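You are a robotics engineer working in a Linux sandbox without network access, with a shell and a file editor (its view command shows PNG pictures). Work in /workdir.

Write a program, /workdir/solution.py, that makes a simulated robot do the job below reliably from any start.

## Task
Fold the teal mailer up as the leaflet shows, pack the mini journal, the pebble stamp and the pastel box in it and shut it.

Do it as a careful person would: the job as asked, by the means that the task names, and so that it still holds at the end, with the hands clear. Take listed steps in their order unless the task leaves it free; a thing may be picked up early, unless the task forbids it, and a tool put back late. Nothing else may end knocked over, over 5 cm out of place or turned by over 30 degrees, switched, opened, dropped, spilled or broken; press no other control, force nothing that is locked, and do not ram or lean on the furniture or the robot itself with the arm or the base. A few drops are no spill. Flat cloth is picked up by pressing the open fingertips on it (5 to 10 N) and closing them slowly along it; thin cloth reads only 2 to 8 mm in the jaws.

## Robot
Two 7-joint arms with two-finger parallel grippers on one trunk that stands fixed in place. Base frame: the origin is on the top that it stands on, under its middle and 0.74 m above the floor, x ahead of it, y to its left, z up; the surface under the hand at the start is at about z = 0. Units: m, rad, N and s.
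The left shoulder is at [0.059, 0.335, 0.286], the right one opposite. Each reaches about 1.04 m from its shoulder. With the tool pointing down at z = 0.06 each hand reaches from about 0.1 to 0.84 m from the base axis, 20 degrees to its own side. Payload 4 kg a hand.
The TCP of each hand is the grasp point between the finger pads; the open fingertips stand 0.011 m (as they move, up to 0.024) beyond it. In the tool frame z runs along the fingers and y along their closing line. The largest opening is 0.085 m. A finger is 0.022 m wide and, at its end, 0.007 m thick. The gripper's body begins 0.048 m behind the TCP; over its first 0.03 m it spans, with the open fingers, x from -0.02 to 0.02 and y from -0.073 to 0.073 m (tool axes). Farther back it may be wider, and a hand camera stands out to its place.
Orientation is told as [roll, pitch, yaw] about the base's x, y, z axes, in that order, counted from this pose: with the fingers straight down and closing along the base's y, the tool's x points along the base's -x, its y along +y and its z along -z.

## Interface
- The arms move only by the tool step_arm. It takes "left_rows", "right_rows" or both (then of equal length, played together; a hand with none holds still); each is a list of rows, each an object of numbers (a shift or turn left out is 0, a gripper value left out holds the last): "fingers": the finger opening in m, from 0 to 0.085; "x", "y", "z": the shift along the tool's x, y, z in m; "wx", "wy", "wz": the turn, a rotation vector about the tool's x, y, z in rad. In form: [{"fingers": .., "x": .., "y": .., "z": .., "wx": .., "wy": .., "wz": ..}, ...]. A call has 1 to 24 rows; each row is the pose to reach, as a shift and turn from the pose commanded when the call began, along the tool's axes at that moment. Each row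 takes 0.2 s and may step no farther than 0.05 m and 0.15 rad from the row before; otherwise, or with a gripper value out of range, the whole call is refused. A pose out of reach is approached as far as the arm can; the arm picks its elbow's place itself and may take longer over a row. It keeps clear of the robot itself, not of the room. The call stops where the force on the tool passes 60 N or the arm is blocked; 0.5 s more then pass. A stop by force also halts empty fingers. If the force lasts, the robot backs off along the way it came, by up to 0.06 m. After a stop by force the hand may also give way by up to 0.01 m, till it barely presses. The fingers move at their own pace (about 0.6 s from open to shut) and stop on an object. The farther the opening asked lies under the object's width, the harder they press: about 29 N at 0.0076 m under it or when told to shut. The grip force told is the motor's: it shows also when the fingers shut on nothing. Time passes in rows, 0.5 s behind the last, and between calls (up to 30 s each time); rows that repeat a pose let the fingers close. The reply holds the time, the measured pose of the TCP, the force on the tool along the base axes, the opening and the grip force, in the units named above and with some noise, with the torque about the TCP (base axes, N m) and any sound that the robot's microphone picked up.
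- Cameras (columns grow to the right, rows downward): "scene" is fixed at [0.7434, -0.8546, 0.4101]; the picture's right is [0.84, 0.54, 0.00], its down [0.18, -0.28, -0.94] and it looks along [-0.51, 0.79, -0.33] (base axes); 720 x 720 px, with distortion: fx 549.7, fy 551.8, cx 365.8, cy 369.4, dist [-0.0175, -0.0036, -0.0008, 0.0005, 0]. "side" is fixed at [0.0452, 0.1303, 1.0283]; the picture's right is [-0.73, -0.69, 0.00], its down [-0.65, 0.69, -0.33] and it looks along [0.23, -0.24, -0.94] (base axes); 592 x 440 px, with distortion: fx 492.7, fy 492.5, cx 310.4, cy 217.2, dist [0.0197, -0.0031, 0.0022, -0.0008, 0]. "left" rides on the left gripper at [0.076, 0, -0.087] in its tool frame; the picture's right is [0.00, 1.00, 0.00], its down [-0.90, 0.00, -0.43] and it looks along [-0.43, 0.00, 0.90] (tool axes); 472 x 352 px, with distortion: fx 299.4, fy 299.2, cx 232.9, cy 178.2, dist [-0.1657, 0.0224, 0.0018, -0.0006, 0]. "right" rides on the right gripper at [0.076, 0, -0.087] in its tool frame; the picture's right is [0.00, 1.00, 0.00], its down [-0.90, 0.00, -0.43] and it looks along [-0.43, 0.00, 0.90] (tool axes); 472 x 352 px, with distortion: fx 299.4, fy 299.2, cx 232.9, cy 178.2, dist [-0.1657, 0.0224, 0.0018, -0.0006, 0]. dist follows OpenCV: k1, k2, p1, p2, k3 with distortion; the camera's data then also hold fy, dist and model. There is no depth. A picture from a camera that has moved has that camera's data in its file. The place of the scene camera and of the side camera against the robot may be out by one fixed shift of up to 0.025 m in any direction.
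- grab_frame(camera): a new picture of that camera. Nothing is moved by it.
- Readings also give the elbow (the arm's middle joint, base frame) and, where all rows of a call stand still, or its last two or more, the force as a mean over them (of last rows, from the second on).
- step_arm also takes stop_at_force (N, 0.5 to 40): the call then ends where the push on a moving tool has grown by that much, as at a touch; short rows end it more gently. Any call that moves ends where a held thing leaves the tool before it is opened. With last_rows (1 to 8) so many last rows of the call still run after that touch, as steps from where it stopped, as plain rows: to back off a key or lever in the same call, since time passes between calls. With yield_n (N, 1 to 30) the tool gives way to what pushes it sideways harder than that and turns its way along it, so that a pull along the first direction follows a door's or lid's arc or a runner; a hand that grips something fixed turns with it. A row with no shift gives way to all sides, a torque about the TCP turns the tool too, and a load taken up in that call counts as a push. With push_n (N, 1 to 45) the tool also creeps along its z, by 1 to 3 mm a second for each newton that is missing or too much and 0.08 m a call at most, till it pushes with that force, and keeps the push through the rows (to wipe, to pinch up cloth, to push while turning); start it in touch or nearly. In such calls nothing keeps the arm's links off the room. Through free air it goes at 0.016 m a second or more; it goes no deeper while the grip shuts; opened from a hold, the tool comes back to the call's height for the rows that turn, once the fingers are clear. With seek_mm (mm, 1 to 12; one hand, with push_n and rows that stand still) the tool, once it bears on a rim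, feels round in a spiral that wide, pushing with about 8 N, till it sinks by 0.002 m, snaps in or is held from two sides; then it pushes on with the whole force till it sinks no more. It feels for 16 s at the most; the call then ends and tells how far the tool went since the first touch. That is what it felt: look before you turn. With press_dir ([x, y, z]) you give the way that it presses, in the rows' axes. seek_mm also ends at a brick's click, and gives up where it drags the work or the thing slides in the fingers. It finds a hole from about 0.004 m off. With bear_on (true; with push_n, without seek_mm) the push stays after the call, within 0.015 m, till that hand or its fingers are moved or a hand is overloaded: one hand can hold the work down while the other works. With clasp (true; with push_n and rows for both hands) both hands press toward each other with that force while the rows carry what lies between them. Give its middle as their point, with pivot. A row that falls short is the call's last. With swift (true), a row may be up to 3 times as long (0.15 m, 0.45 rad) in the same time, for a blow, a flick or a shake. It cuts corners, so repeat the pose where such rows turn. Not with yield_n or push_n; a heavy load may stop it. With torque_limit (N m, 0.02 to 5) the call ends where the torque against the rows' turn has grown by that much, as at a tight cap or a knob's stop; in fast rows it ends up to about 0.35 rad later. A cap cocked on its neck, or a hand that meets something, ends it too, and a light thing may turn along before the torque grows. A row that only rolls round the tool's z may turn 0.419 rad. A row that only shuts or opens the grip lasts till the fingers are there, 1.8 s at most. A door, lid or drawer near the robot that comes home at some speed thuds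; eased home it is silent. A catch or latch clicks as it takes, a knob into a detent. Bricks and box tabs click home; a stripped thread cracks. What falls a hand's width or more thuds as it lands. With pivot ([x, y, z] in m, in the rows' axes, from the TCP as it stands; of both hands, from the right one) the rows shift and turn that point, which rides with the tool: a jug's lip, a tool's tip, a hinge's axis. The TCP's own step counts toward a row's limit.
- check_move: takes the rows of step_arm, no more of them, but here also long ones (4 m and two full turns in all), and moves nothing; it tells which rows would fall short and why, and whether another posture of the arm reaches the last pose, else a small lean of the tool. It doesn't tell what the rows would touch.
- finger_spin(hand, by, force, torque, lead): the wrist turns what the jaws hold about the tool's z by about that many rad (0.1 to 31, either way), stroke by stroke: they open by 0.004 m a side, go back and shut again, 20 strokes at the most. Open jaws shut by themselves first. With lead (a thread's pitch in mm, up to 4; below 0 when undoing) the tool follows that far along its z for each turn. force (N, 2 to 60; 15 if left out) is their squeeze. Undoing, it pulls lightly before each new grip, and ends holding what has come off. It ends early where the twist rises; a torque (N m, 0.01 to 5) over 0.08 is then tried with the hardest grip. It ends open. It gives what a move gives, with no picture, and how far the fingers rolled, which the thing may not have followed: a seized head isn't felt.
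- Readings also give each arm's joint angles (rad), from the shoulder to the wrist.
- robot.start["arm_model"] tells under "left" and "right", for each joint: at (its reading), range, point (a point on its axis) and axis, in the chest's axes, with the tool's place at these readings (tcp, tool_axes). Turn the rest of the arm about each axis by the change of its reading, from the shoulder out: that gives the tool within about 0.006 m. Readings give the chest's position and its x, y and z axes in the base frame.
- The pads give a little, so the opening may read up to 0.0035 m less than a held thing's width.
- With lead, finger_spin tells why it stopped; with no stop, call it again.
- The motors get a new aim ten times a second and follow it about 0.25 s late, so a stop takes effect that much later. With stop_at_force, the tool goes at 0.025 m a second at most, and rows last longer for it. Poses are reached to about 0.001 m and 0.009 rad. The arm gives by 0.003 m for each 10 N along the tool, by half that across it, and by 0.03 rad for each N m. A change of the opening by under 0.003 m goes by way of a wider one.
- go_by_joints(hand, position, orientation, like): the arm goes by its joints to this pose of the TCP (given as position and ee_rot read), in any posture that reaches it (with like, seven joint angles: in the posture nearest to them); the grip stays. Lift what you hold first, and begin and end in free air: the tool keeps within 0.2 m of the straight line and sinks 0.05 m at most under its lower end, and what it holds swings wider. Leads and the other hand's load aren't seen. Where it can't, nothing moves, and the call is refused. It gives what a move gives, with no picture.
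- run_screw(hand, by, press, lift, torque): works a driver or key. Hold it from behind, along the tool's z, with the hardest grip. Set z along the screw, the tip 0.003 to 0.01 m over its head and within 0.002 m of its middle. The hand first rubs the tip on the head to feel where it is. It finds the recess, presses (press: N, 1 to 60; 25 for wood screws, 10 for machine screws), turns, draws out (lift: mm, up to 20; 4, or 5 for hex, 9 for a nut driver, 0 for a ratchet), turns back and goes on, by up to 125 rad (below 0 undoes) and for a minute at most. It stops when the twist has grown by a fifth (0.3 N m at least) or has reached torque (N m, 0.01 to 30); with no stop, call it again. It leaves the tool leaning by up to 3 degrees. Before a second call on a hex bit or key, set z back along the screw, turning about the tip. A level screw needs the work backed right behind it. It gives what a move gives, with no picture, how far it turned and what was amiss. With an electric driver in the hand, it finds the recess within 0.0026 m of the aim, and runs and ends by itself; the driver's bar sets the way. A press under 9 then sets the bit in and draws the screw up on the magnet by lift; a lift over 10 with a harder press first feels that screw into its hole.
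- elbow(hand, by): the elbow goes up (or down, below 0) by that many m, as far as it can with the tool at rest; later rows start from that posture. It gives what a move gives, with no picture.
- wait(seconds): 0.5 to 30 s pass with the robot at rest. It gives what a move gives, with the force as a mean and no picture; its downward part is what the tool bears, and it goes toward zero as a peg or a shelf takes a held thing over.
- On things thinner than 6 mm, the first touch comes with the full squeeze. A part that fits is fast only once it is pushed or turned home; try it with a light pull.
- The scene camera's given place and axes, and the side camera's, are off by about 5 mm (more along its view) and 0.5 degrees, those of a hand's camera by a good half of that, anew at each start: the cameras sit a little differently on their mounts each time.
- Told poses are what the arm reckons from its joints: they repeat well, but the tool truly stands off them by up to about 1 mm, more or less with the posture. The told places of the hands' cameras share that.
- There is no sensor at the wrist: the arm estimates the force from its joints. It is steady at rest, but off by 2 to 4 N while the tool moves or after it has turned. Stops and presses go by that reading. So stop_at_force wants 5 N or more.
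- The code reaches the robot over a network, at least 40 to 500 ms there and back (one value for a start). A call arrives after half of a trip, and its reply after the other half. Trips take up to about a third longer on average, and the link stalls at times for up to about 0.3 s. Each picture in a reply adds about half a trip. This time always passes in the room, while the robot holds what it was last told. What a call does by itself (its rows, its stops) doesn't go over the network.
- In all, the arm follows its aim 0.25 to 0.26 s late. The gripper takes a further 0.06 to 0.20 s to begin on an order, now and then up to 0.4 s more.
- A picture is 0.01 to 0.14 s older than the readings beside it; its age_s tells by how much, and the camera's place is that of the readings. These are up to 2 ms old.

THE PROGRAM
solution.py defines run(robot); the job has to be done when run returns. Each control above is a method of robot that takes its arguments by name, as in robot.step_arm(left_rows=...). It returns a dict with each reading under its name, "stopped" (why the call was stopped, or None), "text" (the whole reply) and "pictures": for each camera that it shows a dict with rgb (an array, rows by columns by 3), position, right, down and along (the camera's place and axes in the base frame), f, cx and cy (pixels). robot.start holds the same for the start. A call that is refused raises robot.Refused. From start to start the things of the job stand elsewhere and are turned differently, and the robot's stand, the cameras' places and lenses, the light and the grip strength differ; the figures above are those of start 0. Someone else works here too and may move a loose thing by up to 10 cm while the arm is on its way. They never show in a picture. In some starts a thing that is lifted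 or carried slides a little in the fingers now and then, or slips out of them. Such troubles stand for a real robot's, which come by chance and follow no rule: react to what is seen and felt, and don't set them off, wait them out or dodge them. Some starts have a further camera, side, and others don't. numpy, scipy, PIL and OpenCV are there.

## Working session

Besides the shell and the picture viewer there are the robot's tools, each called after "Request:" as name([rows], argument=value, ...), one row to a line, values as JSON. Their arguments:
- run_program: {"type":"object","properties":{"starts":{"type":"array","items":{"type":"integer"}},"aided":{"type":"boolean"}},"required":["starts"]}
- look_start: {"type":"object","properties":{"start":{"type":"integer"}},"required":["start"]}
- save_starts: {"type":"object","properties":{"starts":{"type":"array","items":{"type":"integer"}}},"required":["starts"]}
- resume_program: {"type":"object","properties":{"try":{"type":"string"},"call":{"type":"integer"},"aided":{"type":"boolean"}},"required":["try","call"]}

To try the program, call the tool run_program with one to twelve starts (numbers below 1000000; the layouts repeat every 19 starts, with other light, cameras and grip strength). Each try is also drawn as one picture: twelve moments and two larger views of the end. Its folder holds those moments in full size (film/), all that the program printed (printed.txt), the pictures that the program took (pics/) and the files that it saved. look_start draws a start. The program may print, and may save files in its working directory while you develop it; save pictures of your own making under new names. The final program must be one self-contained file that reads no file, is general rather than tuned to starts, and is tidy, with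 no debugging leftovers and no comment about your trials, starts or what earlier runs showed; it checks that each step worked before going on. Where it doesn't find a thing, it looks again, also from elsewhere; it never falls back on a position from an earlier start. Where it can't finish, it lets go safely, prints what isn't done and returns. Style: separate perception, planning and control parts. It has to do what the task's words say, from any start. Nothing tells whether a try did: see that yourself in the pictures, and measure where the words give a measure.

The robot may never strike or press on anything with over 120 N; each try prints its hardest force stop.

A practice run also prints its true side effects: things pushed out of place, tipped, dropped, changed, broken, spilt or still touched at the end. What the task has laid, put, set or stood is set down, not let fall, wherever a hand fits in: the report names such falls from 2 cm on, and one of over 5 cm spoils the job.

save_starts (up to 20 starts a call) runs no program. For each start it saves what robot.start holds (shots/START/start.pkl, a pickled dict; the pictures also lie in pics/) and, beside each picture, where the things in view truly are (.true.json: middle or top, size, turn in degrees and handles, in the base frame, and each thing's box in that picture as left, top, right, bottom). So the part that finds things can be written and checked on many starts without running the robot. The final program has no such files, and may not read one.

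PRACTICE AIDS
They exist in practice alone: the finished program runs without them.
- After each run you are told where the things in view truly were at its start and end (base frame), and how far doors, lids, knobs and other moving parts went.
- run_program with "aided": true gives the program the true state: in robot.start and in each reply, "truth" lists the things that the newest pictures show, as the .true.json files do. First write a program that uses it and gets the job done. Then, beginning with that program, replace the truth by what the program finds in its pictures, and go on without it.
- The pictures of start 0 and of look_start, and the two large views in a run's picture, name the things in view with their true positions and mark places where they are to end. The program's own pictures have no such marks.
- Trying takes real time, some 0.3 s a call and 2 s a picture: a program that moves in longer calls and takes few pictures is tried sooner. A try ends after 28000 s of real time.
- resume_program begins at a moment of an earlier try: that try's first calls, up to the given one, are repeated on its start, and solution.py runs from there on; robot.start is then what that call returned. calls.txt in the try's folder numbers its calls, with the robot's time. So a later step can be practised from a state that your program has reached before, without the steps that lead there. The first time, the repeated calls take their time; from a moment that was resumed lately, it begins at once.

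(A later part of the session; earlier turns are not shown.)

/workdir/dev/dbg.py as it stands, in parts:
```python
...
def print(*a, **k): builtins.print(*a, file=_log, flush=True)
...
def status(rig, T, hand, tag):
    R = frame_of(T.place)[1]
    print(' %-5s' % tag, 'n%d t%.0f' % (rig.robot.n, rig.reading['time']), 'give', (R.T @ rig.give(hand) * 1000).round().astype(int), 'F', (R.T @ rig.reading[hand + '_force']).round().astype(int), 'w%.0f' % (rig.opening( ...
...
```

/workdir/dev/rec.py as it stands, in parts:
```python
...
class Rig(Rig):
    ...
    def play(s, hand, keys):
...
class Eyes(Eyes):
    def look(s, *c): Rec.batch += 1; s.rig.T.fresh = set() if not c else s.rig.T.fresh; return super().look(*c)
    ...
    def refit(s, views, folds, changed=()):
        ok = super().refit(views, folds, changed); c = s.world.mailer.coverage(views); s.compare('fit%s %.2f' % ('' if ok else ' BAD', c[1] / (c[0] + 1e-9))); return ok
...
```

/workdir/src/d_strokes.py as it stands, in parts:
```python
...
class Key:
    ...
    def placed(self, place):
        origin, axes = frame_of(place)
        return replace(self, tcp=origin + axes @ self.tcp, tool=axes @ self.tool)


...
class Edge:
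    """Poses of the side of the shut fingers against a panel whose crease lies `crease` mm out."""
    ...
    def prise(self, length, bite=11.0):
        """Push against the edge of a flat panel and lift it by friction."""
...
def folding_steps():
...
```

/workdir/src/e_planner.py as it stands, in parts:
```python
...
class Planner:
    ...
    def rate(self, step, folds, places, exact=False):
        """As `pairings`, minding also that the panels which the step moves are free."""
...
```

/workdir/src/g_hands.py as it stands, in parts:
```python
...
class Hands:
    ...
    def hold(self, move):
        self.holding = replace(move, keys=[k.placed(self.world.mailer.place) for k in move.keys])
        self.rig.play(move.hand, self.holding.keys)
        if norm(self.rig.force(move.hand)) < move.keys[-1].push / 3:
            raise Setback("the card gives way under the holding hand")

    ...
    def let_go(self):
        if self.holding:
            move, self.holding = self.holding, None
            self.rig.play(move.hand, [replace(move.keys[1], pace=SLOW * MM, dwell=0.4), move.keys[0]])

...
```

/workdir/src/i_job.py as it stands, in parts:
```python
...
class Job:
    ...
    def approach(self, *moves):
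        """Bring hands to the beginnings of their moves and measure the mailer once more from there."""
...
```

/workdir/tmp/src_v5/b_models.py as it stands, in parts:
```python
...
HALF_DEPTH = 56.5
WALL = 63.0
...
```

```bash
cd /workdir && cat src/f_rig.py && cat dev/synth.py && cat dev/mass.py && cat tmp/prise.py
```

```text
# ======================================================================
# Control: the robot's calls
# ======================================================================

ROW_TIME = 0.2
ROW_TURN = 0.14
ROWS_PER_CALL = 24
OPENING_STEP = 0.0034
TOUCH = 7.0
LEAST_SOFTNESS = 0.00022


def rows_between(start, goal):
    turn = turn_between(start.tool, goal.tool)
    count = int(np.ceil(max(norm(goal.tcp - start.tcp) / goal.pace, norm(turn) / ROW_TURN,
                            abs(goal.opening - start.opening) / 0.03, 0.5)))
    return [Key(start.tcp + (goal.tcp - start.tcp) * t, start.tool @ rotation(turn * t),
                start.opening + (goal.opening - start.opening) * t) for t in np.arange(1, count + 1) / count]


class Rig:
    """Turns keys into calls and keeps the newest readings."""

    def __init__(self, robot):
        self.robot, self.reading, self.heard = robot, robot.start, ""
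        self.loaded = None
        chest = np.array(robot.start["chest position"])
        self.arms = {hand: Arm(robot.start["arm_model"][hand], chest) for hand in HANDS}
        self.aim = {hand: Key(*self.pose(hand), self.opening(hand)) for hand in HANDS}

    def pose(self, hand):
        turn = Rotation.from_euler("xyz", self.reading[f"{hand}_ee_rot"]).as_matrix()
        return np.array(self.reading[f"{hand}_position"]), turn @ TOOL_AT_REST

    def joints(self, hand):
        return np.array(self.reading[f"{hand}_joint angles"])

    def opening(self, hand):
        return self.reading[f"{hand}_gripper_width"]

    def force(self, hand):
        return np.array(self.reading[f"{hand}_force"])

    def give(self, hand):
        """How far a hand has been pushed off its aim."""
        return self.pose(hand)[0] - self.aim[hand].tcp

    def picture(self, camera):
        return self.robot.grab_frame(camera=camera)["pictures"][camera]

    def note(self, reply):
        self.reading = reply
        self.heard += reply["text"]
        return reply

    def take_aim_from_reading(self, hand):
        self.aim[hand] = Key(*self.pose(hand), self.aim[hand].opening)

    def play(self, hand, keys):
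        """Go through keys in straight lines. Returns whether a touch ended the move early."""
        rows = []
        for goal in keys:
            if goal.push or goal.feel:
                self.send(hand, rows)
                rows = []
            leg = rows_between(rows[-1] if rows else self.aim[hand], goal)
            if goal.push:
                self.press(hand, goal)
            elif goal.feel:
                if self.send(hand, leg, stop_at_force=TOUCH):
                    return True
            elif goal.dwell > 1.5:
                self.send(hand, rows + leg)
                self.wait(goal.dwell - 1)
                rows = []
            else:
                rows += leg + leg[-1:] * round(goal.dwell / ROW_TIME)
        return self.send(hand, rows)

    def press(self, hand, goal):
        """Go toward a key as far as it takes to press with its force, and follow the card as it yields."""
        for pause in np.array([0.2, 0.8]) * goal.dwell:
            for _ in range(5):
                force, way = norm(self.force(hand)), goal.tcp - self.aim[hand].tcp
                softness = norm(self.give(hand)) / force if force > 2 * TOUCH else LEAST_SOFTNESS
                advance = min((goal.push - force) * softness, norm(way), 0.012)
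                if advance < 0.7 * MM:
                    break
                self.shift(hand, advance * unit(way), pace=4 * MM)
            if pause:
                self.wait(pause)

    def wait(self, seconds):
        self.note(self.robot.wait(seconds=float(seconds)))

    def send(self, hand, rows, **feeling):
        while rows:
            start, batch = self.aim[hand], rows[:ROWS_PER_CALL]
            reply = self.note(self.robot.step_arm(**{f"{hand}_rows": [self.row(start, k) for k in batch]}, **feeling))
            self.aim[hand], done = batch[-1], len(batch)
            if reply["stopped"] or "out of reach" in reply["text"]:
                number = re.search(r"row (\d+)", reply["stopped"] or reply["text"])
                done = min(int(number[1]), done) if number else done
                self.aim[hand] = Key(*self.pose(hand), batch[done - 1].opening)
                if norm(self.force(other(hand))) < 2 * TOUCH:
                    self.take_aim_from_reading(other(hand))
                if "left the tool" not in (reply["stopped"] or ""):
                    if reply["stopped"] and feeling:
                        return True
                elif self.loaded != hand:
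                    return self.play(hand, [replace(k, pace=0.045, dwell=0) for k in rows[done - 1:]])
                raise Setback(reply["stopped"] or f"out of the {hand} hand's reach")
            rows = rows[done:]
        return False

    @staticmethod
    def row(start, goal):
        change = np.r_[start.tool.T @ (goal.tcp - start.tcp), turn_between(start.tool, goal.tool)]
        fingers = min(round(goal.opening / OPENING_STEP) * OPENING_STEP, WIDE_OPEN * MM)
        return dict(zip(("x", "y", "z", "wx", "wy", "wz"), change.tolist()), fingers=fingers)

    def open(self, hand, opening):
        if abs(self.aim[hand].opening - opening) > MM:
            self.play(hand, [Key(self.aim[hand].tcp, self.aim[hand].tool, opening, dwell=0.4)])

    def shift(self, hand, by, **more):
        aim = self.aim[hand]
        self.play(hand, [Key(aim.tcp + by, aim.tool, aim.opening, **more)])

    def swing(self, hand, goal):
        """A straight move of the joints, in pieces short enough to keep the robot on that line."""
        start = self.joints(hand)
        for joints in np.linspace(start, goal, 2 + int(norm((goal - start) * JOINT_WEIGHTS)))[1:]:
            tcp, tool = self.arms[hand].forward(joints)[:2]
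            orientation = Rotation.from_matrix(tool @ TOOL_AT_REST).as_euler("xyz")
            try:
                self.note(self.robot.go_by_joints(hand=hand, position=tcp.tolist(), orientation=orientation.tolist(),
                                                  like=joints.tolist()))
            except self.robot.Refused:
                if norm(joints - self.joints(hand)) < 0.5:
                    self.play(hand, [Key(tcp, tool, self.aim[hand].opening)])
                else:
                    self.swing(hand, (joints + self.joints(hand)) / 2)
                    self.swing(hand, joints)
            self.take_aim_from_reading(hand)
            if self.reading["stopped"]:
                raise Setback(f"the {hand} hand: {self.reading['stopped']}")


"""whole job with a kinematic robot and drawn pictures"""
exec(open('/workdir/dev/off.py').read())
import os; QUICK=os.environ.get('QUICK'); FIND=find_thing
ROOMS=pickle.load(open('/workdir/dev/rooms.pkl','rb')); RAYS={}
class Synth(FakeRobot):
    def __init__(s,n,side=True,push=None):
        FakeRobot.__init__(s,n); r=s.room=ROOMS[n]; s.place=r['place'].copy(); s.folds={}; s.things={t:[r['things'][t.name].copy(),.006] for t in CONTENTS}
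        if push is not None: s.place+=push
        s.cams=s.start['pictures']; s.held={}; s.sliding=False; s.watch=Synth.see; s.worst={}; s.tag=''
        if not side: del s.cams['side']
        o,R=frame_of(r['leaf']); f=R[:,1]*np.sign(R[:,1]@r['ax'][:,0]); s.leaf=cKDTree([o+a*R[:,0]+(y0+(-.055-y0)*t)*f+.265*t*Z for a in np.linspace(-.21,.21,30) for t in np.linspace(0,1,25) for y0 in(.096,-.096)])
        s.end=max((to_world(r['board'],BOARD.corners())@r['ax'])[:,1])+.1
    def see(s,kind):
        B={h:s.arms[h].balls(s.q[h]) for h in HANDS}; o,R=frame_of(s.room['leaf'])
        def note(k,v):
            if v<s.worst.get(k,(9,))[0]: s.worst[k]=(v,'%s/%s/%.0f'%(s.tag,kind,s.t))
        note('arms',gap_between_arms(B['left'][None],B['right'][None])[0,0])
        for h in HANDS:
            b=B[h]; note('leaf',(s.leaf.query(b)[0]-ARM_RADII).min())
            note('wall',(b@s.room['ax'][:,0]-s.room['front']+.8-ARM_RADII).min()); note('stand',min((distance_to_rod(b,*r)-ARM_RADII).min() for r in STAND))
            if kind=='swing': note('card',(cKDTree(to_world(s.place,card_points(s.folds))).query(b)[0]-ARM_RADII).min())
            p,T=s.cmd[h]; hp=np.array([*(p+.02*T[:,2])[:2],np.arctan2(T[1,1],T[0,1])]); z=(p+.02*T[:,2])[2]
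            def rel(pl): return (pl-hp)@frame_of(hp)[1]
            def absol(r): return hp+frame_of(hp)[1]@r
            if h in s.held:
                t,r,dz=s.held[h]
                if t=='box':
                    if s.g[h]>.004: del s.held[h]; s.place=s.place+np.random.normal(0,[.002,.002,.012])
                    else: s.place=absol(r); s.carry_along()
                elif s.g[h]>t.width*MM:
                    del s.held[h]; q=Mailer(s.place,{}).relative(s.things[t][0]); s.things[t][1]=.003
                    s.things[t].append(q); s.carry_along()
                else: s.things[t]=[absol(r),z+dz]
            elif s.sliding and s.g[h]<.001 and z<.04: s.held[h]=('box',rel(s.place),0)
            else:
                for t,x in s.things.items():
                    if norm(x[0][:2]-hp[:2])<.008 and z<.025 and t.width-16<s.g[h]/MM<t.width: s.held[h]=(t,rel(x[0]),x[1]-z)
    def carry_along(s):
        for x in s.things.values():
            if len(x)>2: x[0]=s.place+frame_of(s.place)[1]@x[2]
    def reply(s,*a):
        r=FakeRobot.reply(s,*a); r['left_force']=r['right_force']=[0,0,0]
        for h,(t,_,_) in s.held.items(): r[h+'_gripper_width']=.003 if t=='box' else t.width*MM
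        return r
    def grab_frame(s,camera):
        p=dict(s.cams[camera]); H,W=p['rgb'].shape[:2]; s.t+=.3
        if camera in HANDS:
            tcp,T=s.cmd[camera]; c,n=polar(1,25.5); p.update(position=tcp+T@HAND_CAMERA,right=T[:,1],down=T@[-c,0,-n],along=T@[-n,0,c])
        v=View.__new__(View); v.position=np.array(p['position']); v.axes=np.array([p[k] for k in('right','down','along')]); v.mount=np.zeros(6); v.focal=np.array([p['f'],p['fy']]); v.centre=np.array([p['cx'],p['cy']]); v.distortion=np.array(p['dist'],float)
        k=(camera,p['f'])
        if k not in RAYS: g=np.dstack(np.meshgrid(np.arange(.5,W,2),np.arange(.5,H,2))); u=cv2.undistortPoints(((g-v.centre)/v.focal).reshape(-1,1,2),np.eye(3),v.distortion)[:,0]; RAYS[k]=np.c_[u,np.ones(len(u))].reshape(H//2,W//2,3)
        ax=s.room['ax']; d=RAYS[k]@v.axes@ax; q=v.position@ax+d*(v.position[2]/np.maximum(-d[...,2:],.02)); im=np.empty(q.shape,np.uint8); im[:]=(180,150,125)
        im[(q[...,0]<s.room['front'])&(q[...,1]<s.end)]=PINE; im[(q[...,0]<s.room['front']-.8)|(d[...,2]>-.1)]=(205,195,182); im=cv2.resize(im,(W,H))
        def poly(P,col):
            P=np.vstack([np.linspace(a,b,8)[:-1] for a,b in zip(P,np.roll(P,-1,0))])
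            if (v.in_camera(P)[:,2]>.01).all(): cv2.fillPoly(im,[np.int32(v.project(P)*16)],[int(x) for x in col],cv2.LINE_8,4)
        o,R=frame_of(s.room['leaf']); f=R[:,1]*np.sign(R[:,1]@ax[:,0]); poly(np.array([o+a*.21*R[:,0]+y*f+z*Z for a,y,z in((1,.095,0),(-1,.095,0),(-1,-.06,.265),(1,-.06,.265))]),(225,220,210))
        poly(to_world(s.room['board'],BOARD.corners())+.006*Z,WALNUT)
        for name,(A,sh) in panel_frames(s.folds).items():
            P=to_world(s.place,panel_corners(name)@A.T+sh); nn=frame_of(s.place)[1]@A[:,2]; poly(P+.0015*nn*np.sign(nn@(v.position-P[0])),(65,145,145))
        for t,x in s.things.items():
            for a,b,w,l,col in((0,0,t.width,t.length,t.colour),*t.patches): poly(to_world(x[0],Thing('',w,l,0,0).corners()+np.array([a,b,t.height])*MM)+x[1]*Z,col)
        p['rgb']=cv2.GaussianBlur(im,(0,0),.7); return {'pictures':{camera:p},'stopped':None,'text':''}
def real_room(n):
    f=[f for f in sorted(glob.glob('/workdir/tmp/fullroom_0[3-9]*.pkl')) if int(f.split('start')[1][:-4])%19==n]
    return os.environ.get('REAL') and f and pickle.load(open(np.random.choice(f),'rb'))
def trial(n,side=True,push=None):
    R=Synth(n,side,push); t=time.time(); log=[]; global Job,print; J0=Job
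    class J(J0):
        def __init__(s,r):
            J0.__init__(s,r); R.job=s; f=s.eyes.shows_fold
            def g(step): R.folds|=step.leaves; s.rig.heard+='click click'; return f(step)
            s.eyes.shows_fold=g
            if QUICK:
                def refit(*a): s.world.mailer=Mailer(R.place.copy(),{c:R.folds.get(c,0) for c in CREASES},0); return True
                sv=s.eyes.survey; fn='/workdir/tmp/room%d.pkl'%n
                def survey():
                    if not os.path.exists(fn): sv(); pickle.dump((s.world.room.__dict__,R.q),open(fn,'wb'))
                    d,R.q=pickle.load(open(fn,'rb')); room=Room.__new__(Room); room.__dict__=real_room(n) or d; s.world.room=s.planner.room=room; refit()
                    R.cmd={h:R.arms[h].forward(R.q[h])[:2] for h in HANDS}; s.rig.note(R.reply()); [s.rig.take_aim_from_reading(h) for h in HANDS]
                    s.eyes.refit=refit; s.eyes.slip_in_hand=lambda *a:0; s.eyes.look=lambda *a:[]; globals()['TELLING_AREA']=-1; globals()['find_thing']=lambda t,*a:R.things[t][0].copy()
                s.eyes.survey=survey; globals()['find_thing']=FIND
        def fold(s,steps):
            R.tag=steps[0].name
            if not log: log.append('survey %.0fs %s'%(R.t,perr(s.world.mailer.place,R.place)))
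            J0.fold(s,steps); log.append('.')
        def stroke(s,steps):
            J0.stroke(s,steps)
            for t,x in R.things.items():
                if steps[0].name=='push the %s aside'%t.name: x[2][1]=np.sign(x[2][1])*(76-t.width/2)*MM; R.carry_along()
        def rate(s,step):
            m=J0.rate(s,step)
            if step.in_line and m[1] and log: log.append('(%d L%d)'%(m[0]*1000,abs(m[1].keys[-1].tcp[1]-m[2].keys[0].tcp[1])*1000))
            return m
        def pack(s,*a): R.tag='pack'; J0.pack(s,*a); log.append('P')
        def slide_for(s,*a):
            p=R.place.copy(); R.sliding=True
            try: J0.slide_for(s,*a)
            finally: R.sliding=False; log.append('[%.2f %d]'%(norm((R.place-p)[:2]),np.degrees(wrap(R.place[2]-p[2]))))
    Job=J; import builtins; print=lambda *a:log.append('<%s>'%' '.join(map(str,a)))
    try: run(R)
    finally: Job=J0; print=builtins.print; print(n,''.join(log),'sim %.0fs cpu %.0fs'%(R.t,time.time()-t),{k:(round(v*1000),g) for k,(v,g) in R.worst.items() if v<.005},flush=True)
    return R
if __name__=='__main__':
    cv2.setNumThreads(1)
    for n in map(int,sys.argv[1:]): trial(n%19,n<19)
"""endless QUICK trials; dumps states of failures to tmp/fail"""
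__name__='x'
exec(open('/workdir/dev/synth.py').read()); cv2.setNumThreads(1); os.makedirs('/workdir/tmp/fail',exist_ok=True)
B=Hands.bring; LAST=[None]
def bring(s,goals):
    try: return B(s,goals)
    except Setback: LAST[0]=(goals,{h:s.rig.joints(h) for h in HANDS}); raise
Hands.bring=bring
for rep in range(int(sys.argv[1])):
    for n in map(int,sys.argv[2:]) if sys.argv[2:] else range(19):
        R=trial(n)
        if R.folds.get('lid')!=90: pickle.dump((n,LAST[0],R.place,R.folds,R.tag,R.things and {t.name:x for t,x in R.things.items()}),open('/workdir/tmp/fail/%d_%d.pkl'%(n,time.time()%1e5),'wb'))
exec(open('/workdir/dev/rp.py').read())
rows=[]
for d in sorted(sum([glob.glob('/workdir/runs/%s_*'%a) for a in sys.argv[1:]],[])):
    R=Run(d); secs=open(d+'/log.txt').read().split('## ')[1:]
    for k,h in enumerate(secs):
        if h.startswith('prise') and '.lift' in h:
            for b in R.batches(k+1):
                r=b[0]; o,A=frame_of(r['place']); P={}
                for hd in HANDS:
                    tcp,tool=R.arms[hd].forward(r['q'][hd])[:2]; P[hd]=(A.T@(tcp+.024*tool[:,2]-o)*1000,A.T@tool)
                if min(p[0][2] for p in P.values())<15:
                    hd=max(HANDS,key=lambda x:P[x][0][2]); p,T=P[hd]; g=[re.search(r'\.%s give \[(.*?)\]'%m,h)[1].split() for m in('in','lift')]
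                    err=re.findall(r'fit.*?\[(.*?)\]',h[:h.index('.in')])[-1].split()
                    rows.append((h.split()[2] if 'inner' not in h[:30] else 'inner','VERDICT True' in h[h.index('.lift'):],d.split('start')[1],hd[0],'y%d'%p[1],'sway%d'%round(np.degrees(np.arccos(-T[2,2]))),'flip%d'%round(T[0,0]),'in',*g[0],'lift',*g[1],'err',*err,re.search(r'H\d+/\d+',h)[0])); break
import collections; print(sorted(collections.Counter((r[0],r[5]>'sway1',r[1]) for r in rows).items()))
for r in sorted(rows):
    if r[0]=='front' or not r[1]: print(*r)
```

```bash
cd /workdir && export OMP_NUM_THREADS=1 && timeout 500 python3 tmp/prise.py 028 033 034 036 2>&1 | cut -c1-140; cat dev/mkres.py tmp/x.py
```

```text
[(('front', False, True), 5), (('front', True, False), 7), (('front', True, True), 41), (('inner', False, True), 19), (('inner', True, True)
front False 1158 r y-61 sway15 flip1 in 6 -2 2 lift 0 0 0 err 0.5 -0.3 -0.1 H35/16
front False 1158 r y-61 sway15 flip1 in 7 -1 2 lift 0 0 0 err 0.7 -0.4 -0.1 H35/18
front False 1158 r y-63 sway15 flip1 in 7 -1 2 lift 1 0 1 err 0.5 -0.4 -0.2 H36/18
front False 1171 r y-65 sway15 flip1 in 11 1 3 lift 0 1 2 err 0.2 -1.6 -0.2 H41/15
front False 593 r y25 sway15 flip1 in 9 -1 2 lift 0 0 0 err -0.4 -1.2 -0.2 H36/24
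front False 886 r y-64 sway15 flip1 in 10 0 2 lift 11 -1 2 err 0.7 -1. -0. H36/12
front False 886 r y-64 sway15 flip1 in 10 0 3 lift 0 0 1 err 0.7 -1. -0. H35/12
front True 1008 r y23 sway15 flip1 in 8 0 2 lift 6 -1 3 err -0.5 1.4 -0.1 H35/15
front True 1028 l y-62 sway15 flip-1 in 10 1 2 lift 9 1 3 err -0.2 -0.9 0.3 H35/14
front True 1097 l y59 sway15 flip1 in 8 1 3 lift 5 1 4 err -0.6 -0.6 -0.1 H35/24
front True 1117 r y-61 sway15 flip1 in 10 0 2 lift 8 0 4 err 1. 0.1 0.3 H36/12
front True 1138 r y-61 sway15 flip1 in 11 -1 2 lift 8 -2 4 err -0.8 -0.5 0. H36/25
front True 1158 r y-62 sway15 flip1 in 7 -2 2 lift 6 -2 3 err 0.3 -0.5 0. H36/17
front True 1171 r y-64 sway15 flip1 in 11 0 2 lift 9 0 3 err -0.3 -1.6 -0. H35/14
front True 1191 r y69 sway0 flip1 in 10 0 2 lift 8 0 5 err -0.4 -1.2 -0.1 H36/17
front True 1203 r y64 sway15 flip1 in 11 1 2 lift 8 1 5 err -0.7 1.2 0. H35/17
front True 1219 l y58 sway15 flip1 in 9 1 3 lift 6 2 5 err -0.7 -0.5 0.1 H33/27
front True 290 r y63 sway15 flip1 in 10 0 3 lift 8 0 5 err -1. -0.7 -0.1 H37/19
front True 310 r y62 sway15 flip1 in 13 1 2 lift 9 1 6 err -1.5 -1.3 0.2 H35/20
front True 319 r y-64 sway15 flip1 in 13 0 2 lift 10 -1 5 err 0.2 -2. -0. H34/11
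front True 342 r y66 sway0 flip1 in 13 0 3 lift 10 -1 6 err -0.9 1.3 0.2 H36/17
front True 363 l y-64 sway15 flip1 in 12 1 2 lift 11 0 2 err 0.3 -1.4 0.1 H36/11
front True 383 l y60 sway15 flip1 in 10 2 3 lift 8 3 5 err 0.4 -0. 0.1 H35/27
front True 403 r y65 sway15 flip1 in 12 1 2 lift 8 1 6 err -1.1 1.7 -0. H36/20
front True 426 l y61 sway15 flip1 in 13 0 3 lift 12 0 5 err -1.8 -0.5 -0.2 H37/13
front True 446 l y-64 sway15 flip1 in 10 -1 2 lift 8 -1 5 err -1. 0.9 0.1 H36/17
front True 466 l y-61 sway15 flip1 in 12 1 2 lift 11 1 3 err -0.9 1.4 0.4 H35/12
front True 486 r y-63 sway15 flip1 in 12 0 2 lift 11 0 4 err 0.4 -0.8 -0. H36/10
front True 506 r y-63 sway15 flip1 in 12 0 2 lift 11 0 4 err 0.5 0.2 -0.2 H36/13
front True 533 r y21 sway15 flip1 in 9 0 2 lift 7 -1 3 err 0.4 -0.7 -0.1 H35/17
front True 553 l y-60 sway15 flip1 in 11 0 3 lift 11 0 2 err -0.9 1. 0.4 H36/12
front True 573 l y62 sway15 flip1 in 10 2 3 lift 8 3 5 err -0.1 0.8 0.5 H32/28
front True 593 r y26 sway15 flip1 in 8 -1 2 lift 6 -1 4 err -0.6 -0.9 -0.1 H37/24
front True 614 r y65 sway15 flip1 in 13 1 3 lift 8 2 8 err -1.3 0.4 0.4 H38/20
front True 634 r y61 sway15 flip1 in 9 3 2 lift 7 2 5 err -0. 0.2 -0.1 H31/27
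front True 655 l y-63 sway15 flip1 in 13 -1 3 lift 9 -1 7 err -1.9 -0.7 0.2 H40/22
front True 675 l y-63 sway15 flip1 in 12 0 2 lift 10 -1 2 err -0.2 -1. -0.1 H34/11
front True 696 r y-62 sway15 flip1 in 14 0 3 lift 12 0 6 err -2.5 0.8 0. H36/12
front True 716 r y70 sway0 flip1 in 12 0 3 lift 10 0 6 err 0.2 0.5 -0.1 H36/16
front True 738 r y59 sway15 flip1 in 7 2 2 lift 6 2 4 err 0.7 -1.1 -0.2 H34/26
front True 759 r y-63 sway15 flip1 in 8 -3 2 lift 8 -3 3 err 0.4 -0.6 -0.2 H35/18
front True 761 r y22 sway15 flip1 in 9 1 2 lift 6 0 3 err -1.6 0.2 0.1 H35/15
front True 782 l y60 sway15 flip1 in 10 2 2 lift 7 2 4 err -1.6 0.1 0.3 H35/27
front True 805 r y62 sway15 flip1 in 10 0 2 lift 7 2 5 err -0.6 0.9 0.1 H26/28
front True 826 l y-64 sway15 flip1 in 9 -1 3 lift 7 -1 4 err -0.7 0.3 0.1 H35/17
front True 849 r y70 sway0 flip1 in 11 0 3 lift 9 0 7 err -1.1 0.1 0.1 H37/17
front True 871 r y63 sway15 flip1 in 7 1 2 lift 5 1 4 err -0.2 -0. 0. H35/25
front True 886 r y-63 sway15 flip1 in 7 1 2 lift 3 -1 -2 err 0.6 -1.3 -0.1 H40/14
front True 899 r y64 sway15 flip1 in 10 0 2 lift 7 0 5 err 0.6 0.4 -0.1 H36/19
front True 912 r y65 sway0 flip1 in 12 0 3 lift 10 0 6 err -1.2 0.8 0.1 H36/17
front True 936 r y64 sway15 flip1 in 10 0 3 lift 8 0 5 err -0.6 0.2 -0. H36/17
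front True 958 l y60 sway15 flip1 in 12 1 2 lift 10 1 5 err -1.1 -0.6 -0.3 H36/14
front True 980 r y-63 sway15 flip1 in 10 -1 2 lift 10 -1 3 err 0.3 -0.9 -0. H37/9
"""build a solution.py that resumes a recorded run: python3 dev/mkres.py 022_start121 CALL NSTEPS [extra.py ...]"""
import sys,base64,zlib,os
exec(open('/workdir/dev/rp.py').read())
name,call,nsteps=sys.argv[1],int(sys.argv[2]),int(sys.argv[3]); R=Run(name)
heads=[re.match(r'## (.*?)\s+call (\d+)',l).groups() for l in open(R.d+'/log.txt') if l.startswith('##')]
k=[int(c) for _,c in heads].index(call)+1
cache='/workdir/tmp/room_%s.pkl'%name
if os.path.exists(cache): room=pickle.load(open(cache,'rb'))
else:
    S=[r for b in R.batches(0) for r in b]; first=R.batches(1)[0]; mounts={r['camera']:r['mount'] for r in S+first}
    views=[R.view(r,mounts[r['camera']]) for r in S]; m=Mailer(*first[0]['belief'],0.0005)
    fixed=[v for v in views if v.camera not in HANDS]; nf=len({v.camera for v in fixed}); around=[v for v in views if v.camera in HANDS][-4:]
    rm=Room(views,m,find_board(around[:2]+fixed[-nf:],m.middle(),0.65)); room=dict(rm.__dict__); del room['distances']; room['mounts']=mounts; pickle.dump(room,open(cache,'wb'))
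r=next(b for j in range(k,len(R.files)) for b in R.batches(j))[0]
def plain(x): return {k:plain(v) for k,v in x.items()} if isinstance(x,dict) else np.asarray(x).tolist() if x is not None else None
done=[]
for h,_ in heads[:k-1]:
    if h not in done and h!=heads[k-1][0]: done.append(h)
state=dict(room=plain(room),place=plain(r['belief'][0]),folds=plain(r['belief'][1]),expected=plain(r['expected']),done=done,nsteps=nsteps,start=records(R.files[0])[0])
blob=base64.b64encode(zlib.compress(pickle.dumps(state))).decode()
src=''.join(open(f).read() for f in sorted(glob.glob('/workdir/src/[a-z]_*.py'))+['/workdir/dev/dbg.py','/workdir/dev/rec.py'])
src+='\nimport base64,zlib\nSTATE=pickle.loads(zlib.decompress(base64.b64decode(%r)))\n'%blob+open('/workdir/dev/res.py').read()+''.join(open(f).read() for f in sys.argv[4:])
open('/workdir/solution.py','w').write(src); compile(src,'s','exec'); print('resume at',heads[k-1],'done',len(done))
def go_on(job):
    steps=[s for s in folding_steps() if s.name not in STATE['done']]; rig=job.rig; T=rig.T
    job.fold(steps); step=steps[1]; print(T.folds['back wall'])
    job.slide_for(steps[1:]); print(T.folds['back wall'])
    m,holder,worker=job.rate(step); job.approach(holder,worker); job.hands.hold(holder); job.eyes.refit(job.eyes.look(),{})
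    n=[k is worker.keys for k in step.strokes].index(True); along,sway=list(itertools.product((45,-45),(0,-15,15)))[n]; print(along,sway,worker.hand,'call',rig.robot.n,T.folds['back wall'])
    e=Edge(-X,HALF_DEPTH,along,sway,1)
    def run(name,pts):
        print(name); done=[]
        try:
            for p in pts:
                rig.play(worker.hand,job.placed([e.at(*p)])); done.append(p); T.look(('scene',),'%s%d_%d'%(name,*p[:2])); status(rig,T,worker.hand,'%d,%d'%p[:2])
                if norm(rig.force(worker.hand))>20: break
        except Setback as s: print(s)
    run('a',[(182,10,5),(160,7,14),(138,5,22),(124,16,22),(110,27,22),(95,38,22),(78,43,21),(62,47,21),(45,52,20),(18,48,20)])
```

```bash
cd /workdir && ls runs/036_start1158 | head -20; grep -n "" runs/036_start1158/calls.txt | sed -n 60,75p | cut -c1-260; sed -n 1,45p runs/036_start1158/log.txt | cut -c1-160; cat dev/res.py; grep -n "def status" -A12 dev/dbg.py
```

```text
calls.txt
film
film.png
log.txt
pics
printed.txt
rec00.pkl
rec01.pkl
rec02.pkl
rec03.pkl
rec04.pkl
rec05.pkl
rec06.pkl
rec07.pkl
rec08.pkl
rec09.pkl
rec10.pkl
rec11.pkl
rec12.pkl
rec13.pkl
60:60 176.3 s step_arm
61:61 183.7 s go_by_joints
62:62 186.2 s step_arm
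63:63 186.5 s grab_frame
64:64 189.5 s step_arm
65:65 192.9 s go_by_joints
66:66 195.6 s step_arm
67:67 196.0 s grab_frame
68:68 198.9 s step_arm
69:69 202.1 s go_by_joints
70:70 205.1 s go_by_joints
71:71 208.2 s go_by_joints
72:72 211.8 s go_by_joints
73:73 215.0 s go_by_joints
74:74 218.2 s go_by_joints
75:75 221.4 s go_by_joints
calibrate False 6 [-0.4 -1.   0. ] {'sc': array([-11.3,  -2.8,  -4. ,   6.8,  -5.8,   8.8]), 'si': array([-8.6, 12. ,  4.1, -2.3, -1.2, -0.9]), 'le': array([ 0.
   find mini journal ['scene', 'side', 'left', 'right', 'left', 'right'] 0.88 [0.8 0.8 0.5]
   find pastel box ['scene', 'side', 'left', 'right', 'left', 'right'] 0.89 [ 0.2 -0.3 -1.5]
   find pebble stamp ['scene', 'side', 'left', 'right', 'left', 'right'] 0.84 [-0.2 -0.1 -1. ]
   find board ['scene', 'side', 'left', 'right', 'left', 'right'] 0.66 [2.9 1.2 0. ]
calibrate True 12 [ 1.1 -0.4 -0.1] {'sc': array([-7.5, -5.9, -1.1,  3.6, -9.3,  9.7]), 'si': array([-8.1, 11.1,  6.7, -1.6, -2. , -3.1]), 'le': array([-2.3,  1.
   find mini journal ['right', 'right', 'scene', 'side'] 0.90 [-0.5 -2.8  0.5]
   find pastel box ['right', 'right', 'scene', 'side'] 0.89 [ 2.3 -1.8  0. ]
   find pebble stamp ['right', 'right', 'scene', 'side'] 0.84 [ 1.4 -1.9 -1. ]
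   find board ['right', 'right', 'scene', 'side'] 0.52 [ 3.7 -1.1  0. ]
   margin 28 right
   lever10
   margin -32 left
   lever1
## prise the front wall  call 86 t245 real 530
   margin 28 right
   lever10
   fit 0.02 [ 0.5 -0.4 -0.1] d0.5 |  BOX 254 -146 29.2
   H36/18
   fit 0.02 [ 0.5 -0.4 -0.2] d0.5 | 
   .in give [ 7 -1  2] w0
   .lift give [1 0 1] w0
   fit 0.02 [ 0.8 -0.8  0. ] d0.4 |  BOX 253 -148 28.9
   L
   L
   fit 0.02 [ 1.1 -0.6  0. ] d0.3 | 
   fit 0.02 [ 1.1 -0.6  0. ] d0.3 | 
   VERDICT False 0 true 0.0
Attempt 1 failed: couldn't prise the front wall
## prise the front wall  call 124 t355 real 726
   margin 28 right
   lever10
   fit 0.02 [ 0.7 -0.4  0. ] d0.4 | 
   H35/18
   fit 0.02 [ 0.7 -0.4 -0.1] d0.5 | 
   .in give [ 7 -1  2] w0
   .lift give [0 0 0] w0
   fit 0.02 [ 0.6 -0.6  0. ] d0.4 |  BOX 251 -150 28.9
   L
   L
   fit 0.02 [ 1.  -0.4  0. ] d0.3 | 
   fit 0.02 [ 1.  -0.4  0. ] d0.3 | 
   VERDICT False 0 true 0.0
Attempt 2 failed: couldn't prise the front wall
## prise the front wall  call 160 t435 real 868
ARM_MODEL = STATE['start']['arm_model']
def resumed(robot):
    job = Job(robot); d = dict(STATE['room']); mounts = d.pop('mounts'); room = Room.__new__(Room)
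    for k, v in d.items(): setattr(room, k, None if v is None else np.array(v))
    room.front = getattr(room, 'front', room.high[0] + .015)
    solid = np.arange(60) * CELL < room.heights[..., None]; solid[0, 0, 0] = True
    room.distances = np.float32(ndimage.distance_transform_edt(~solid) - ndimage.distance_transform_edt(solid)) * CELL
    job.world.room = job.planner.room = room; job.world.expected = STATE['expected']; job.world.mailer = Mailer(np.array(STATE['place']), STATE['folds'], 0.0005)
    job.eyes.fixed = [c for c in ('scene', 'side') if c in mounts]; job.eyes.mounts = {c: np.array(mounts[c]) for c in (*job.eyes.fixed, *HANDS)}
    return job
def go_on(job):
    steps = [s for s in folding_steps() if s.name not in STATE['done']]; n = STATE['nsteps']
    for number in range(min(n, len(steps))): job.persist(job.fold, steps[number:])
    if n > len(steps): job.pack_all()
    if n > len(steps) + 3: job.shut(); job.hands.withdraw()
def run(robot):
    try: go_on(resumed(robot)); JOB.head('end'); JOB.eyes.look('scene'); JOB.rig.aided and print(JOB.rig.T.news(), JOB.items())
    except Exception: print(traceback.format_exc()[-900:])
49:def status(rig, T, hand, tag):
50-    R = frame_of(T.place)[1]
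51-    print(' %-5s' % tag, 'n%d t%.0f' % (rig.robot.n, rig.reading['time']), 'give', (R.T @ rig.give(hand) * 1000).round().astype(int), 'F', (R.T @ rig.reading[hand + '_force']).round().astype(int), 'w%.0f' % (rig.opening(hand) * 1000), T.news(), *extra(rig.heard.replace('time:', '\ntime:'))); rig.heard = ''
52-def marked(rig, T, hand, keys):
53-    part = []
54-    for k in keys:
55-        part.append(k)
56-        if k.mark or k is keys[-1]:
57-            rig.play(hand, part); part = []; T.look(tag=k.mark or 'end'); status(rig, T, hand, k.mark or 'end')
58-class FakeRoom:
59-    def __init__(s, place): s.o, s.R = frame_of(place)
60-    def clearance(s, b):
61-        q = (b - s.o) @ s.R; d = np.maximum(np.abs(q - [-.49, 0, 0]) - [.08, .23, .26], 0)
```

```bash
cd /workdir && cat > tmp/x.py <<'E'
def go_on(job):
    steps=[s for s in folding_steps() if s.name not in STATE['done']]; rig=job.rig; T=rig.T
    step=steps[0]
    m,holder,worker=job.rate(step); job.approach(holder,worker); job.hands.hold(holder); job.eyes.refit(job.eyes.look(),{})
    n=[k is worker.keys for k in step.strokes].index(True); along,sway,flip=list(itertools.product((35,-35,70,-70),(0,-15,15),(1,-1)))[n]; print(along,sway,flip,worker.hand,'call',rig.robot.n)
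    for share,bite in TESTS:
        e=Edge(X,HALF_DEPTH,along,sway*share,flip); keys=[replace(k,mark=None) for k in job.placed(e.prise(WALL,bite))]; print('sway',sway*share,'bite',bite)
        rig.play(worker.hand,keys[:4]); status(rig,T,worker.hand,'in')
        rig.play(worker.hand,keys[4:6]); T.look(('scene',),'a'); status(rig,T,worker.hand,'14')
        rig.play(worker.hand,[keys[4],keys[3]] if T.folds['front wall']>5 else [keys[0]]); rig.play(worker.hand,[keys[1],keys[0]])
TESTS=[(1,11),(1,14),(1,8),(1,5.5),(0,11),(0,7),(1,11),(.4,11),(1,4)]
E
python3 dev/mkres.py 036_start1158 86 1 tmp/x.py
```

```text
resume at ('prise the front wall', '86') done 0
```

Request:
resume_program(try="036_start1158", call=86, aided=true)

```text
start 1158: the program ran to its end; ended at 345 s after 62 calls; force stops 0; side effects: swap box is still touched; picture: runs/037_start1158/film.png
truly, at the start (base frame, m): teal mailer middle [0.254, -0.146, 0.002], turned 119.0 degrees; mini journal middle [0.113, 0.161, 0.015], turned 76.0 degrees; teal mailer inside top [0.25, -0.148, 0.003], turned 119.0 degrees; pebble stamp middle [0.214, 0.13, 0.016], turned 67.0 degrees; pastel box middle [0.306, 0.096, 0.015], turned 75.0 degrees; teal mailer left front ear middle [0.388, -0.209, 0.002], turned to -0.0 degrees (shut 90.0, open 0.0); teal mailer left inner wall middle [0.351, -0.32, 0.002], turned to 0.0 degrees (shut 90.0, open 0.0); teal mailer left wall top middle [0.334, -0.29, 0.002], turned to 0.0 degrees (shut 90.0, open 0.0); teal mailer left outer wall middle [0.317, -0.26, 0.002], turned to -0.0 degrees (shut 90.0, open 0.0); teal mailer front wall middle [0.331, -0.104, 0.002], turned to 0.0 degrees (shut 90.0, open 0.0); narrow walnut board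 middle [0.204, 0.131, 0.003], turned 72.0 degrees; teal mailer right front ear middle [0.271, 0.001, 0.002], turned to -0.0 degrees (shut 90.0, open 0.0); teal mailer left back ear middle [0.237, -0.293, 0.002], turned to 0.0 degrees (shut 90.0, open 0.0); teal mailer back wall middle [0.177, -0.189, 0.002], turned to -0.0 degrees (shut 90.0, open 0.0); teal mailer right inner wall middle [0.157, 0.028, 0.002], turned to 0.0 degrees (shut 90.0, open 0.0); teal mailer right wall top middle [0.174, -0.002, 0.002], turned to 0.0 degrees (shut 90.0, open 0.0)
truly, at the end (base frame, m): teal mailer middle [0.252, -0.152, 0.002], turned 118.0 degrees; mini journal middle [0.113, 0.161, 0.015], turned 76.0 degrees; teal mailer inside top [0.248, -0.154, 0.003], turned 118.0 degrees; pebble stamp middle [0.214, 0.13, 0.016], turned 67.0 degrees; pastel box middle [0.306, 0.096, 0.015], turned 75.0 degrees; teal mailer left outer wall middle [0.313, -0.267, 0.002], turned to 0.1 degrees (shut 90.0, open 0.0); teal mailer left back ear middle [0.232, -0.299, 0.002], turned to 0.1 degrees (shut 90.0, open 0.0); teal mailer back wall middle [0.174, -0.194, 0.002], turned to 0.0 degrees (shut 90.0, open 0.0); teal mailer left front ear middle [0.385, -0.217, 0.002], turned to 0.0 degrees (shut 90.0, open 0.0); teal mailer front wall middle [0.329, -0.111, 0.002], turned to 0.4 degrees (shut 90.0, open 0.0); teal mailer left wall top middle [0.33, -0.298, 0.002], turned to -0.0 degrees (shut 90.0, open 0.0); teal mailer left inner wall middle [0.346, -0.328, 0.002], turned to -0.0 degrees (shut 90.0, open 0.0); teal mailer left lid wing middle [0.15, -0.332, 0.002], turned to 0.0 degrees (shut 90.0, open 0.0); teal mailer lid middle [0.098, -0.235, 0.002], turned to -0.0 degrees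 (shut 90.0, open 0.0); teal mailer right back ear middle [0.119, -0.088, 0.002], turned to 0.0 degrees (shut 90.0, open 0.0); teal mailer right outer wall middle [0.19, -0.038, 0.002], turned to 0.1 degrees (shut 90.0, open 0.0)
truly, parts that move: teal mailer left front ear turns from 90 (shut) to 0 (open) degrees: -0 at the start, -0 to -0 on the way, 0 at the end; teal mailer left inner wall turns from 90 (shut) to 0 (open) degrees: 0 at the start, 0 to 0 on the way, -0 at the end; teal mailer left wall top turns from 90 (shut) to 0 (open) degrees: 0 at the start, 0 to 0 on the way, -0 at the end; teal mailer left outer wall turns from 90 (shut) to 0 (open) degrees: -0 at the start, -0 to 0.1 on the way, 0.1 at the end; teal mailer front wall turns from 90 (shut) to 0 (open) degrees: 0 at the start, 0 to 12.2 on the way, 0.4 at the end; teal mailer right front ear turns from 90 (shut) to 0 (open) degrees: -0 at the start, -0 to -0 on the way, -0 at the end; teal mailer left back ear turns from 90 (shut) to 0 (open) degrees: 0 at the start, 0 to 0.1 on the way, 0.1 at the end; teal mailer back wall turns from 90 (shut) to 0 (open) degrees: -0 at the start, -0 to -0 on the way, 0 at the end
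```

```bash
cd /workdir && cat runs/037_start1158/log.txt | cut -c1-150
```

```text
   margin 28 right
   lever10
   fit 0.02 [ 0.5 -0.4 -0.1] d0.5 |  BOX 254 -146 29.2
   H37/18
   fit 0.03 [ 0.5 -0.3 -0.1] d0.5 | 
-70 -15 1 right call 16
sway -15 bite 11
 in    n17 t282 give [ 7 -3  2] F [5 0 0] w0 
 14    n19 t284 give [ 6 -3  1] F [ 6 -1 -4] w0 front=12 BOX 253 -150 28.7
sway -15 bite 14
 in    n22 t289 give [ 7 -2  2] F [ 7  1 -1] w0 
 14    n24 t291 give [ 6 -2  1] F [ 5 -1 -3] w0  BOX 252 -152 28.2
sway -15 bite 8
 in    n27 t296 give [ 1 -1  2] F [0 0 2] w0 
 14    n29 t298 give [-1 -1  0] F [-3  1 -2] w0 front=0
sway -15 bite 5.5
 in    n32 t303 give [ 0 -1  1] F [-2  0  0] w0 
 14    n34 t305 give [-1 -1  0] F [-4  0  0] w0 
sway 0 bite 11
 in    n37 t311 give [ 4 -1  2] F [3 1 1] w0 
 14    n39 t312 give [4 0 0] F [ 0  0 -5] w0 front=12
sway 0 bite 7
 in    n42 t317 give [ 2 -1  2] F [-1  1  3] w0 
 14    n44 t319 give [-1 -1  0] F [-4 -2 -1] w0 front=1
sway -15 bite 11
 in    n47 t325 give [ 4 -1  2] F [3 1 4] w0 
 14    n49 t326 give [ 3 -1  0] F [ 4  2 -5] w0 front=12
sway -6.0 bite 11
 in    n52 t332 give [ 4 -1  2] F [2 1 2] w0 
 14    n54 t333 give [3 0 0] F [ 3  2 -6] w0 
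sway -15 bite 4
 in    n57 t339 give [ 0 -1  1] F [-3  2  2] w0 
 14    n59 t340 give [-1  0  0] F [-4 -2 -2] w0 front=0
## end  call 61 t344 real 633
 min 26 342 z6 yaw-42 tilt0; pas 165 193 z6 yaw-43 tilt0; peb 100 267 z6 yaw-51 tilt0
```

```bash
cd /workdir && grep -n -B12 -A14 "Attempt 1" runs/036_start1138/log.txt | head -50 | cut -c1-220; grep -n -A22 "## prise the front" runs/034_start886/log.txt | grep -E "give|H[0-9]|BOX|VERD" | head -24 | cut -c1-150
```

```text
11-   margin 28 right
12-   lever10
13-   margin 28 left
14-   lever12
15-## prise the front wall  call 79 t215 real 451
16-   margin 28 right
17-   lever10
18-   fit 0.03 [-0.6 -0.5  0. ] d0.4 |  BOX 345 -194 -4.6
19-   H37/24
20-   fit 0.03 [-0.7 -0.5  0.3] d0.5 | 
21-   .in give [0 0 0] w0 stopped in row 7 (left hand): the force on the tool passed its limit at 60 N (the readings are from after the stop); the commanded pose is now the measured one
22-   H36/25
23:Attempt 1 failed: stopped in row 7 (left hand): the force on the tool passed its limit at 60 N (the readings are from after the stop); the commanded pose is now the measured one
24-## prise the front wall  call 105 t282 real 570
25-   fit 0.02 [-0.4 -0.5  0.1] d0.4 | 
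26-   L
27-   L
28-   fit 0.02 [-0.4 -0.5  0. ] d0.2 | 
29-   fit 0.02 [-0.4 -0.5  0. ] d0.2 | 
30-   VERDICT False 0 true 0.0
31-   margin 28 right
32-   lever10
33-   fit 0.03 [-0.6 -0.6  0.1] d0.4 | 
34-   H36/25
35-   fit 0.03 [-0.8 -0.5  0. ] d0.5 |  BOX 345 -196 -5.0
36-   .in give [11 -1  2] w0
37-   .lift give [ 8 -2  4] w0
18-   fit 0.03 [ 1.  -0.9  0. ] d0.4 |  BOX 383 375 -28.7
19-   H35/12
21-   .in give [10  0  3] w0
22-   .lift give [0 0 1] w0
28-   VERDICT False 0 true 0.1
34-   H36/12
36-   .in give [10  0  2] w0
37-   .lift give [11 -1  2] w0
43-   VERDICT False 18 true 17.2
49-   H40/14
51-   .in give [7 1 2] w0
52-   .lift give [ 3 -1 -2] w0
54-   VERDICT True 53 true 52.3
59-   H27/27
60-   fit 0.03 [ 1.  -0.8  0.1] d0.5 |  BOX 384 380 -28.9
61-   .in give [-7  0  2] w0
62-   .lift give [-6  0  2] w0
63-   fit 0.02 [ 0.8 -1.1  0.2] d0.5 | tuck=50 BOX 390 381 -26.3
64-   VERDICT True 51 true 49.9
```

```bash
cd /workdir && cat > tmp/x.py <<'E'
def go_on(job):
    steps=[s for s in folding_steps() if s.name not in STATE['done']]; rig=job.rig; T=rig.T
    step=steps[0]
    m,holder,worker=job.rate(step); job.approach(holder,worker)
    n=[k is worker.keys for k in step.strokes].index(True); along,sway,flip=list(itertools.product((35,-35,70,-70),(0,-15,15),(1,-1)))[n]; print(along,sway,flip,worker.hand,'call',rig.robot.n)
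    for bite,more,part in TESTS:
        job.hands.hold(holder); job.eyes.refit(job.eyes.look(),{})
        e=Edge(X,HALF_DEPTH,along,sway,flip); keys=[replace(k,mark=None) for k in job.placed(e.prise(WALL,bite)[:4]+e.prise(WALL,bite+more/2)[4:5]+e.prise(WALL,bite+more)[5:])]; print('bite',bite,more)
        rig.play(worker.hand,keys[:4]); status(rig,T,worker.hand,'in'); status(rig,T,holder.hand,' h')
        for i in range(4,12,part):
            rig.play(worker.hand,keys[i:i+part]); T.look(('scene',),'a'); status(rig,T,worker.hand,'k%d'%i)
            if i>4 and T.folds['front wall']<3: break
        status(rig,T,holder.hand,' h')
        if T.folds['front wall']>10: break
        rig.play(worker.hand,[keys[0]]); job.hands.let_go(); job.eyes.refit(job.eyes.look(),{})
TESTS=[(8.5,0,1),(10,0,8),(11,4,8)]
E
python3 dev/mkres.py 036_start1158 86 1 tmp/x.py
```

```text
resume at ('prise the front wall', '86') done 0
```

Request:
resume_program(try="036_start1158", call=86, aided=true)

```text
start 1158: the program ran to its end; ended at 337 s after 63 calls; force stops 0; side effects: none; picture: runs/038_start1158/film.png
truly, at the start (base frame, m): teal mailer middle [0.254, -0.146, 0.002], turned 119.0 degrees; mini journal middle [0.113, 0.161, 0.015], turned 76.0 degrees; teal mailer inside top [0.25, -0.148, 0.003], turned 119.0 degrees; pebble stamp middle [0.214, 0.13, 0.016], turned 67.0 degrees; pastel box middle [0.306, 0.096, 0.015], turned 75.0 degrees; teal mailer left front ear middle [0.388, -0.209, 0.002], turned to -0.0 degrees (shut 90.0, open 0.0); teal mailer left inner wall middle [0.351, -0.32, 0.002], turned to 0.0 degrees (shut 90.0, open 0.0); teal mailer left wall top middle [0.334, -0.29, 0.002], turned to 0.0 degrees (shut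 90.0, open 0.0); teal mailer left outer wall middle [0.317, -0.26, 0.002], turned to -0.0 degrees (shut 90.0, open 0.0); teal mailer front wall middle [0.331, -0.104, 0.002], turned to 0.0 degrees (shut 90.0, open 0.0); narrow walnut board middle [0.204, 0.131, 0.003], turned 72.0 degrees; teal mailer right front ear middle [0.271, 0.001, 0.002], turned to -0.0 degrees (shut 90.0, open 0.0); teal mailer left back ear middle [0.237, -0.293, 0.002], turned to 0.0 degrees (shut 90.0, open 0.0); teal mailer back wall middle [0.177, -0.189, 0.002], turned to -0.0 degrees (shut 90.0, open 0.0); teal mailer right inner wall middle [0.157, 0.028, 0.002], turned to 0.0 degrees (shut 90.0, open 0.0); teal mailer right wall top middle [0.174, -0.002, 0.002], turned to 0.0 degrees (shut 90.0, open 0.0)
truly, at the end (base frame, m): teal mailer middle [0.249, -0.154, 0.002], turned 119.0 degrees; mini journal middle [0.113, 0.161, 0.015], turned 76.0 degrees; teal mailer inside top [0.246, -0.156, 0.003], turned 119.0 degrees; pebble stamp middle [0.214, 0.13, 0.016], turned 67.0 degrees; pastel box middle [0.306, 0.096, 0.015], turned 75.0 degrees; teal mailer left front ear middle [0.383, -0.217, 0.002], turned to 0.0 degrees (shut 90.0, open 0.0); teal mailer front wall middle [0.326, -0.112, 0.002], turned to 1.7 degrees (shut 90.0, open 0.0); teal mailer back wall middle [0.172, -0.197, 0.002], turned to 0.0 degrees (shut 90.0, open 0.0); teal mailer left outer wall middle [0.312, -0.268, 0.002], turned to 0.2 degrees (shut 90.0, open 0.0); teal mailer left back ear middle [0.231, -0.301, 0.002], turned to 0.1 degrees (shut 90.0, open 0.0); teal mailer left wall top middle [0.329, -0.298, 0.002], turned to -0.0 degrees (shut 90.0, open 0.0); teal mailer lid middle [0.096,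 -0.238, 0.002], turned to -0.0 degrees (shut 90.0, open 0.0); teal mailer left inner wall middle [0.345, -0.328, 0.002], turned to -0.0 degrees (shut 90.0, open 0.0); teal mailer right outer wall middle [0.186, -0.04, 0.002], turned to 0.0 degrees (shut 90.0, open 0.0); teal mailer right back ear middle [0.115, -0.091, 0.002], turned to 0.0 degrees (shut 90.0, open 0.0); teal mailer left lid wing middle [0.149, -0.335, 0.002], turned to 0.0 degrees (shut 90.0, open 0.0)
truly, parts that move: teal mailer left front ear turns from 90 (shut) to 0 (open) degrees: -0 at the start, -0 to -0 on the way, 0 at the end; teal mailer left inner wall turns from 90 (shut) to 0 (open) degrees: 0 at the start, 0 to 0 on the way, -0 at the end; teal mailer left wall top turns from 90 (shut) to 0 (open) degrees: 0 at the start, 0 to 0 on the way, -0 at the end; teal mailer left outer wall turns from 90 (shut) to 0 (open) degrees: -0 at the start, -0 to 0.3 on the way, 0.2 at the end; teal mailer front wall turns from 90 (shut) to 0 (open) degrees: 0 at the start, 0 to 11.8 on the way, 1.7 at the end; teal mailer right front ear turns from 90 (shut) to 0 (open) degrees: -0 at the start, -0 to -0 on the way, -0 at the end; teal mailer left back ear turns from 90 (shut) to 0 (open) degrees: 0 at the start, 0 to 0.1 on the way, 0.1 at the end; teal mailer back wall turns from 90 (shut) to 0 (open) degrees: -0 at the start, -0 to 0.1 on the way, 0 at the end
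```

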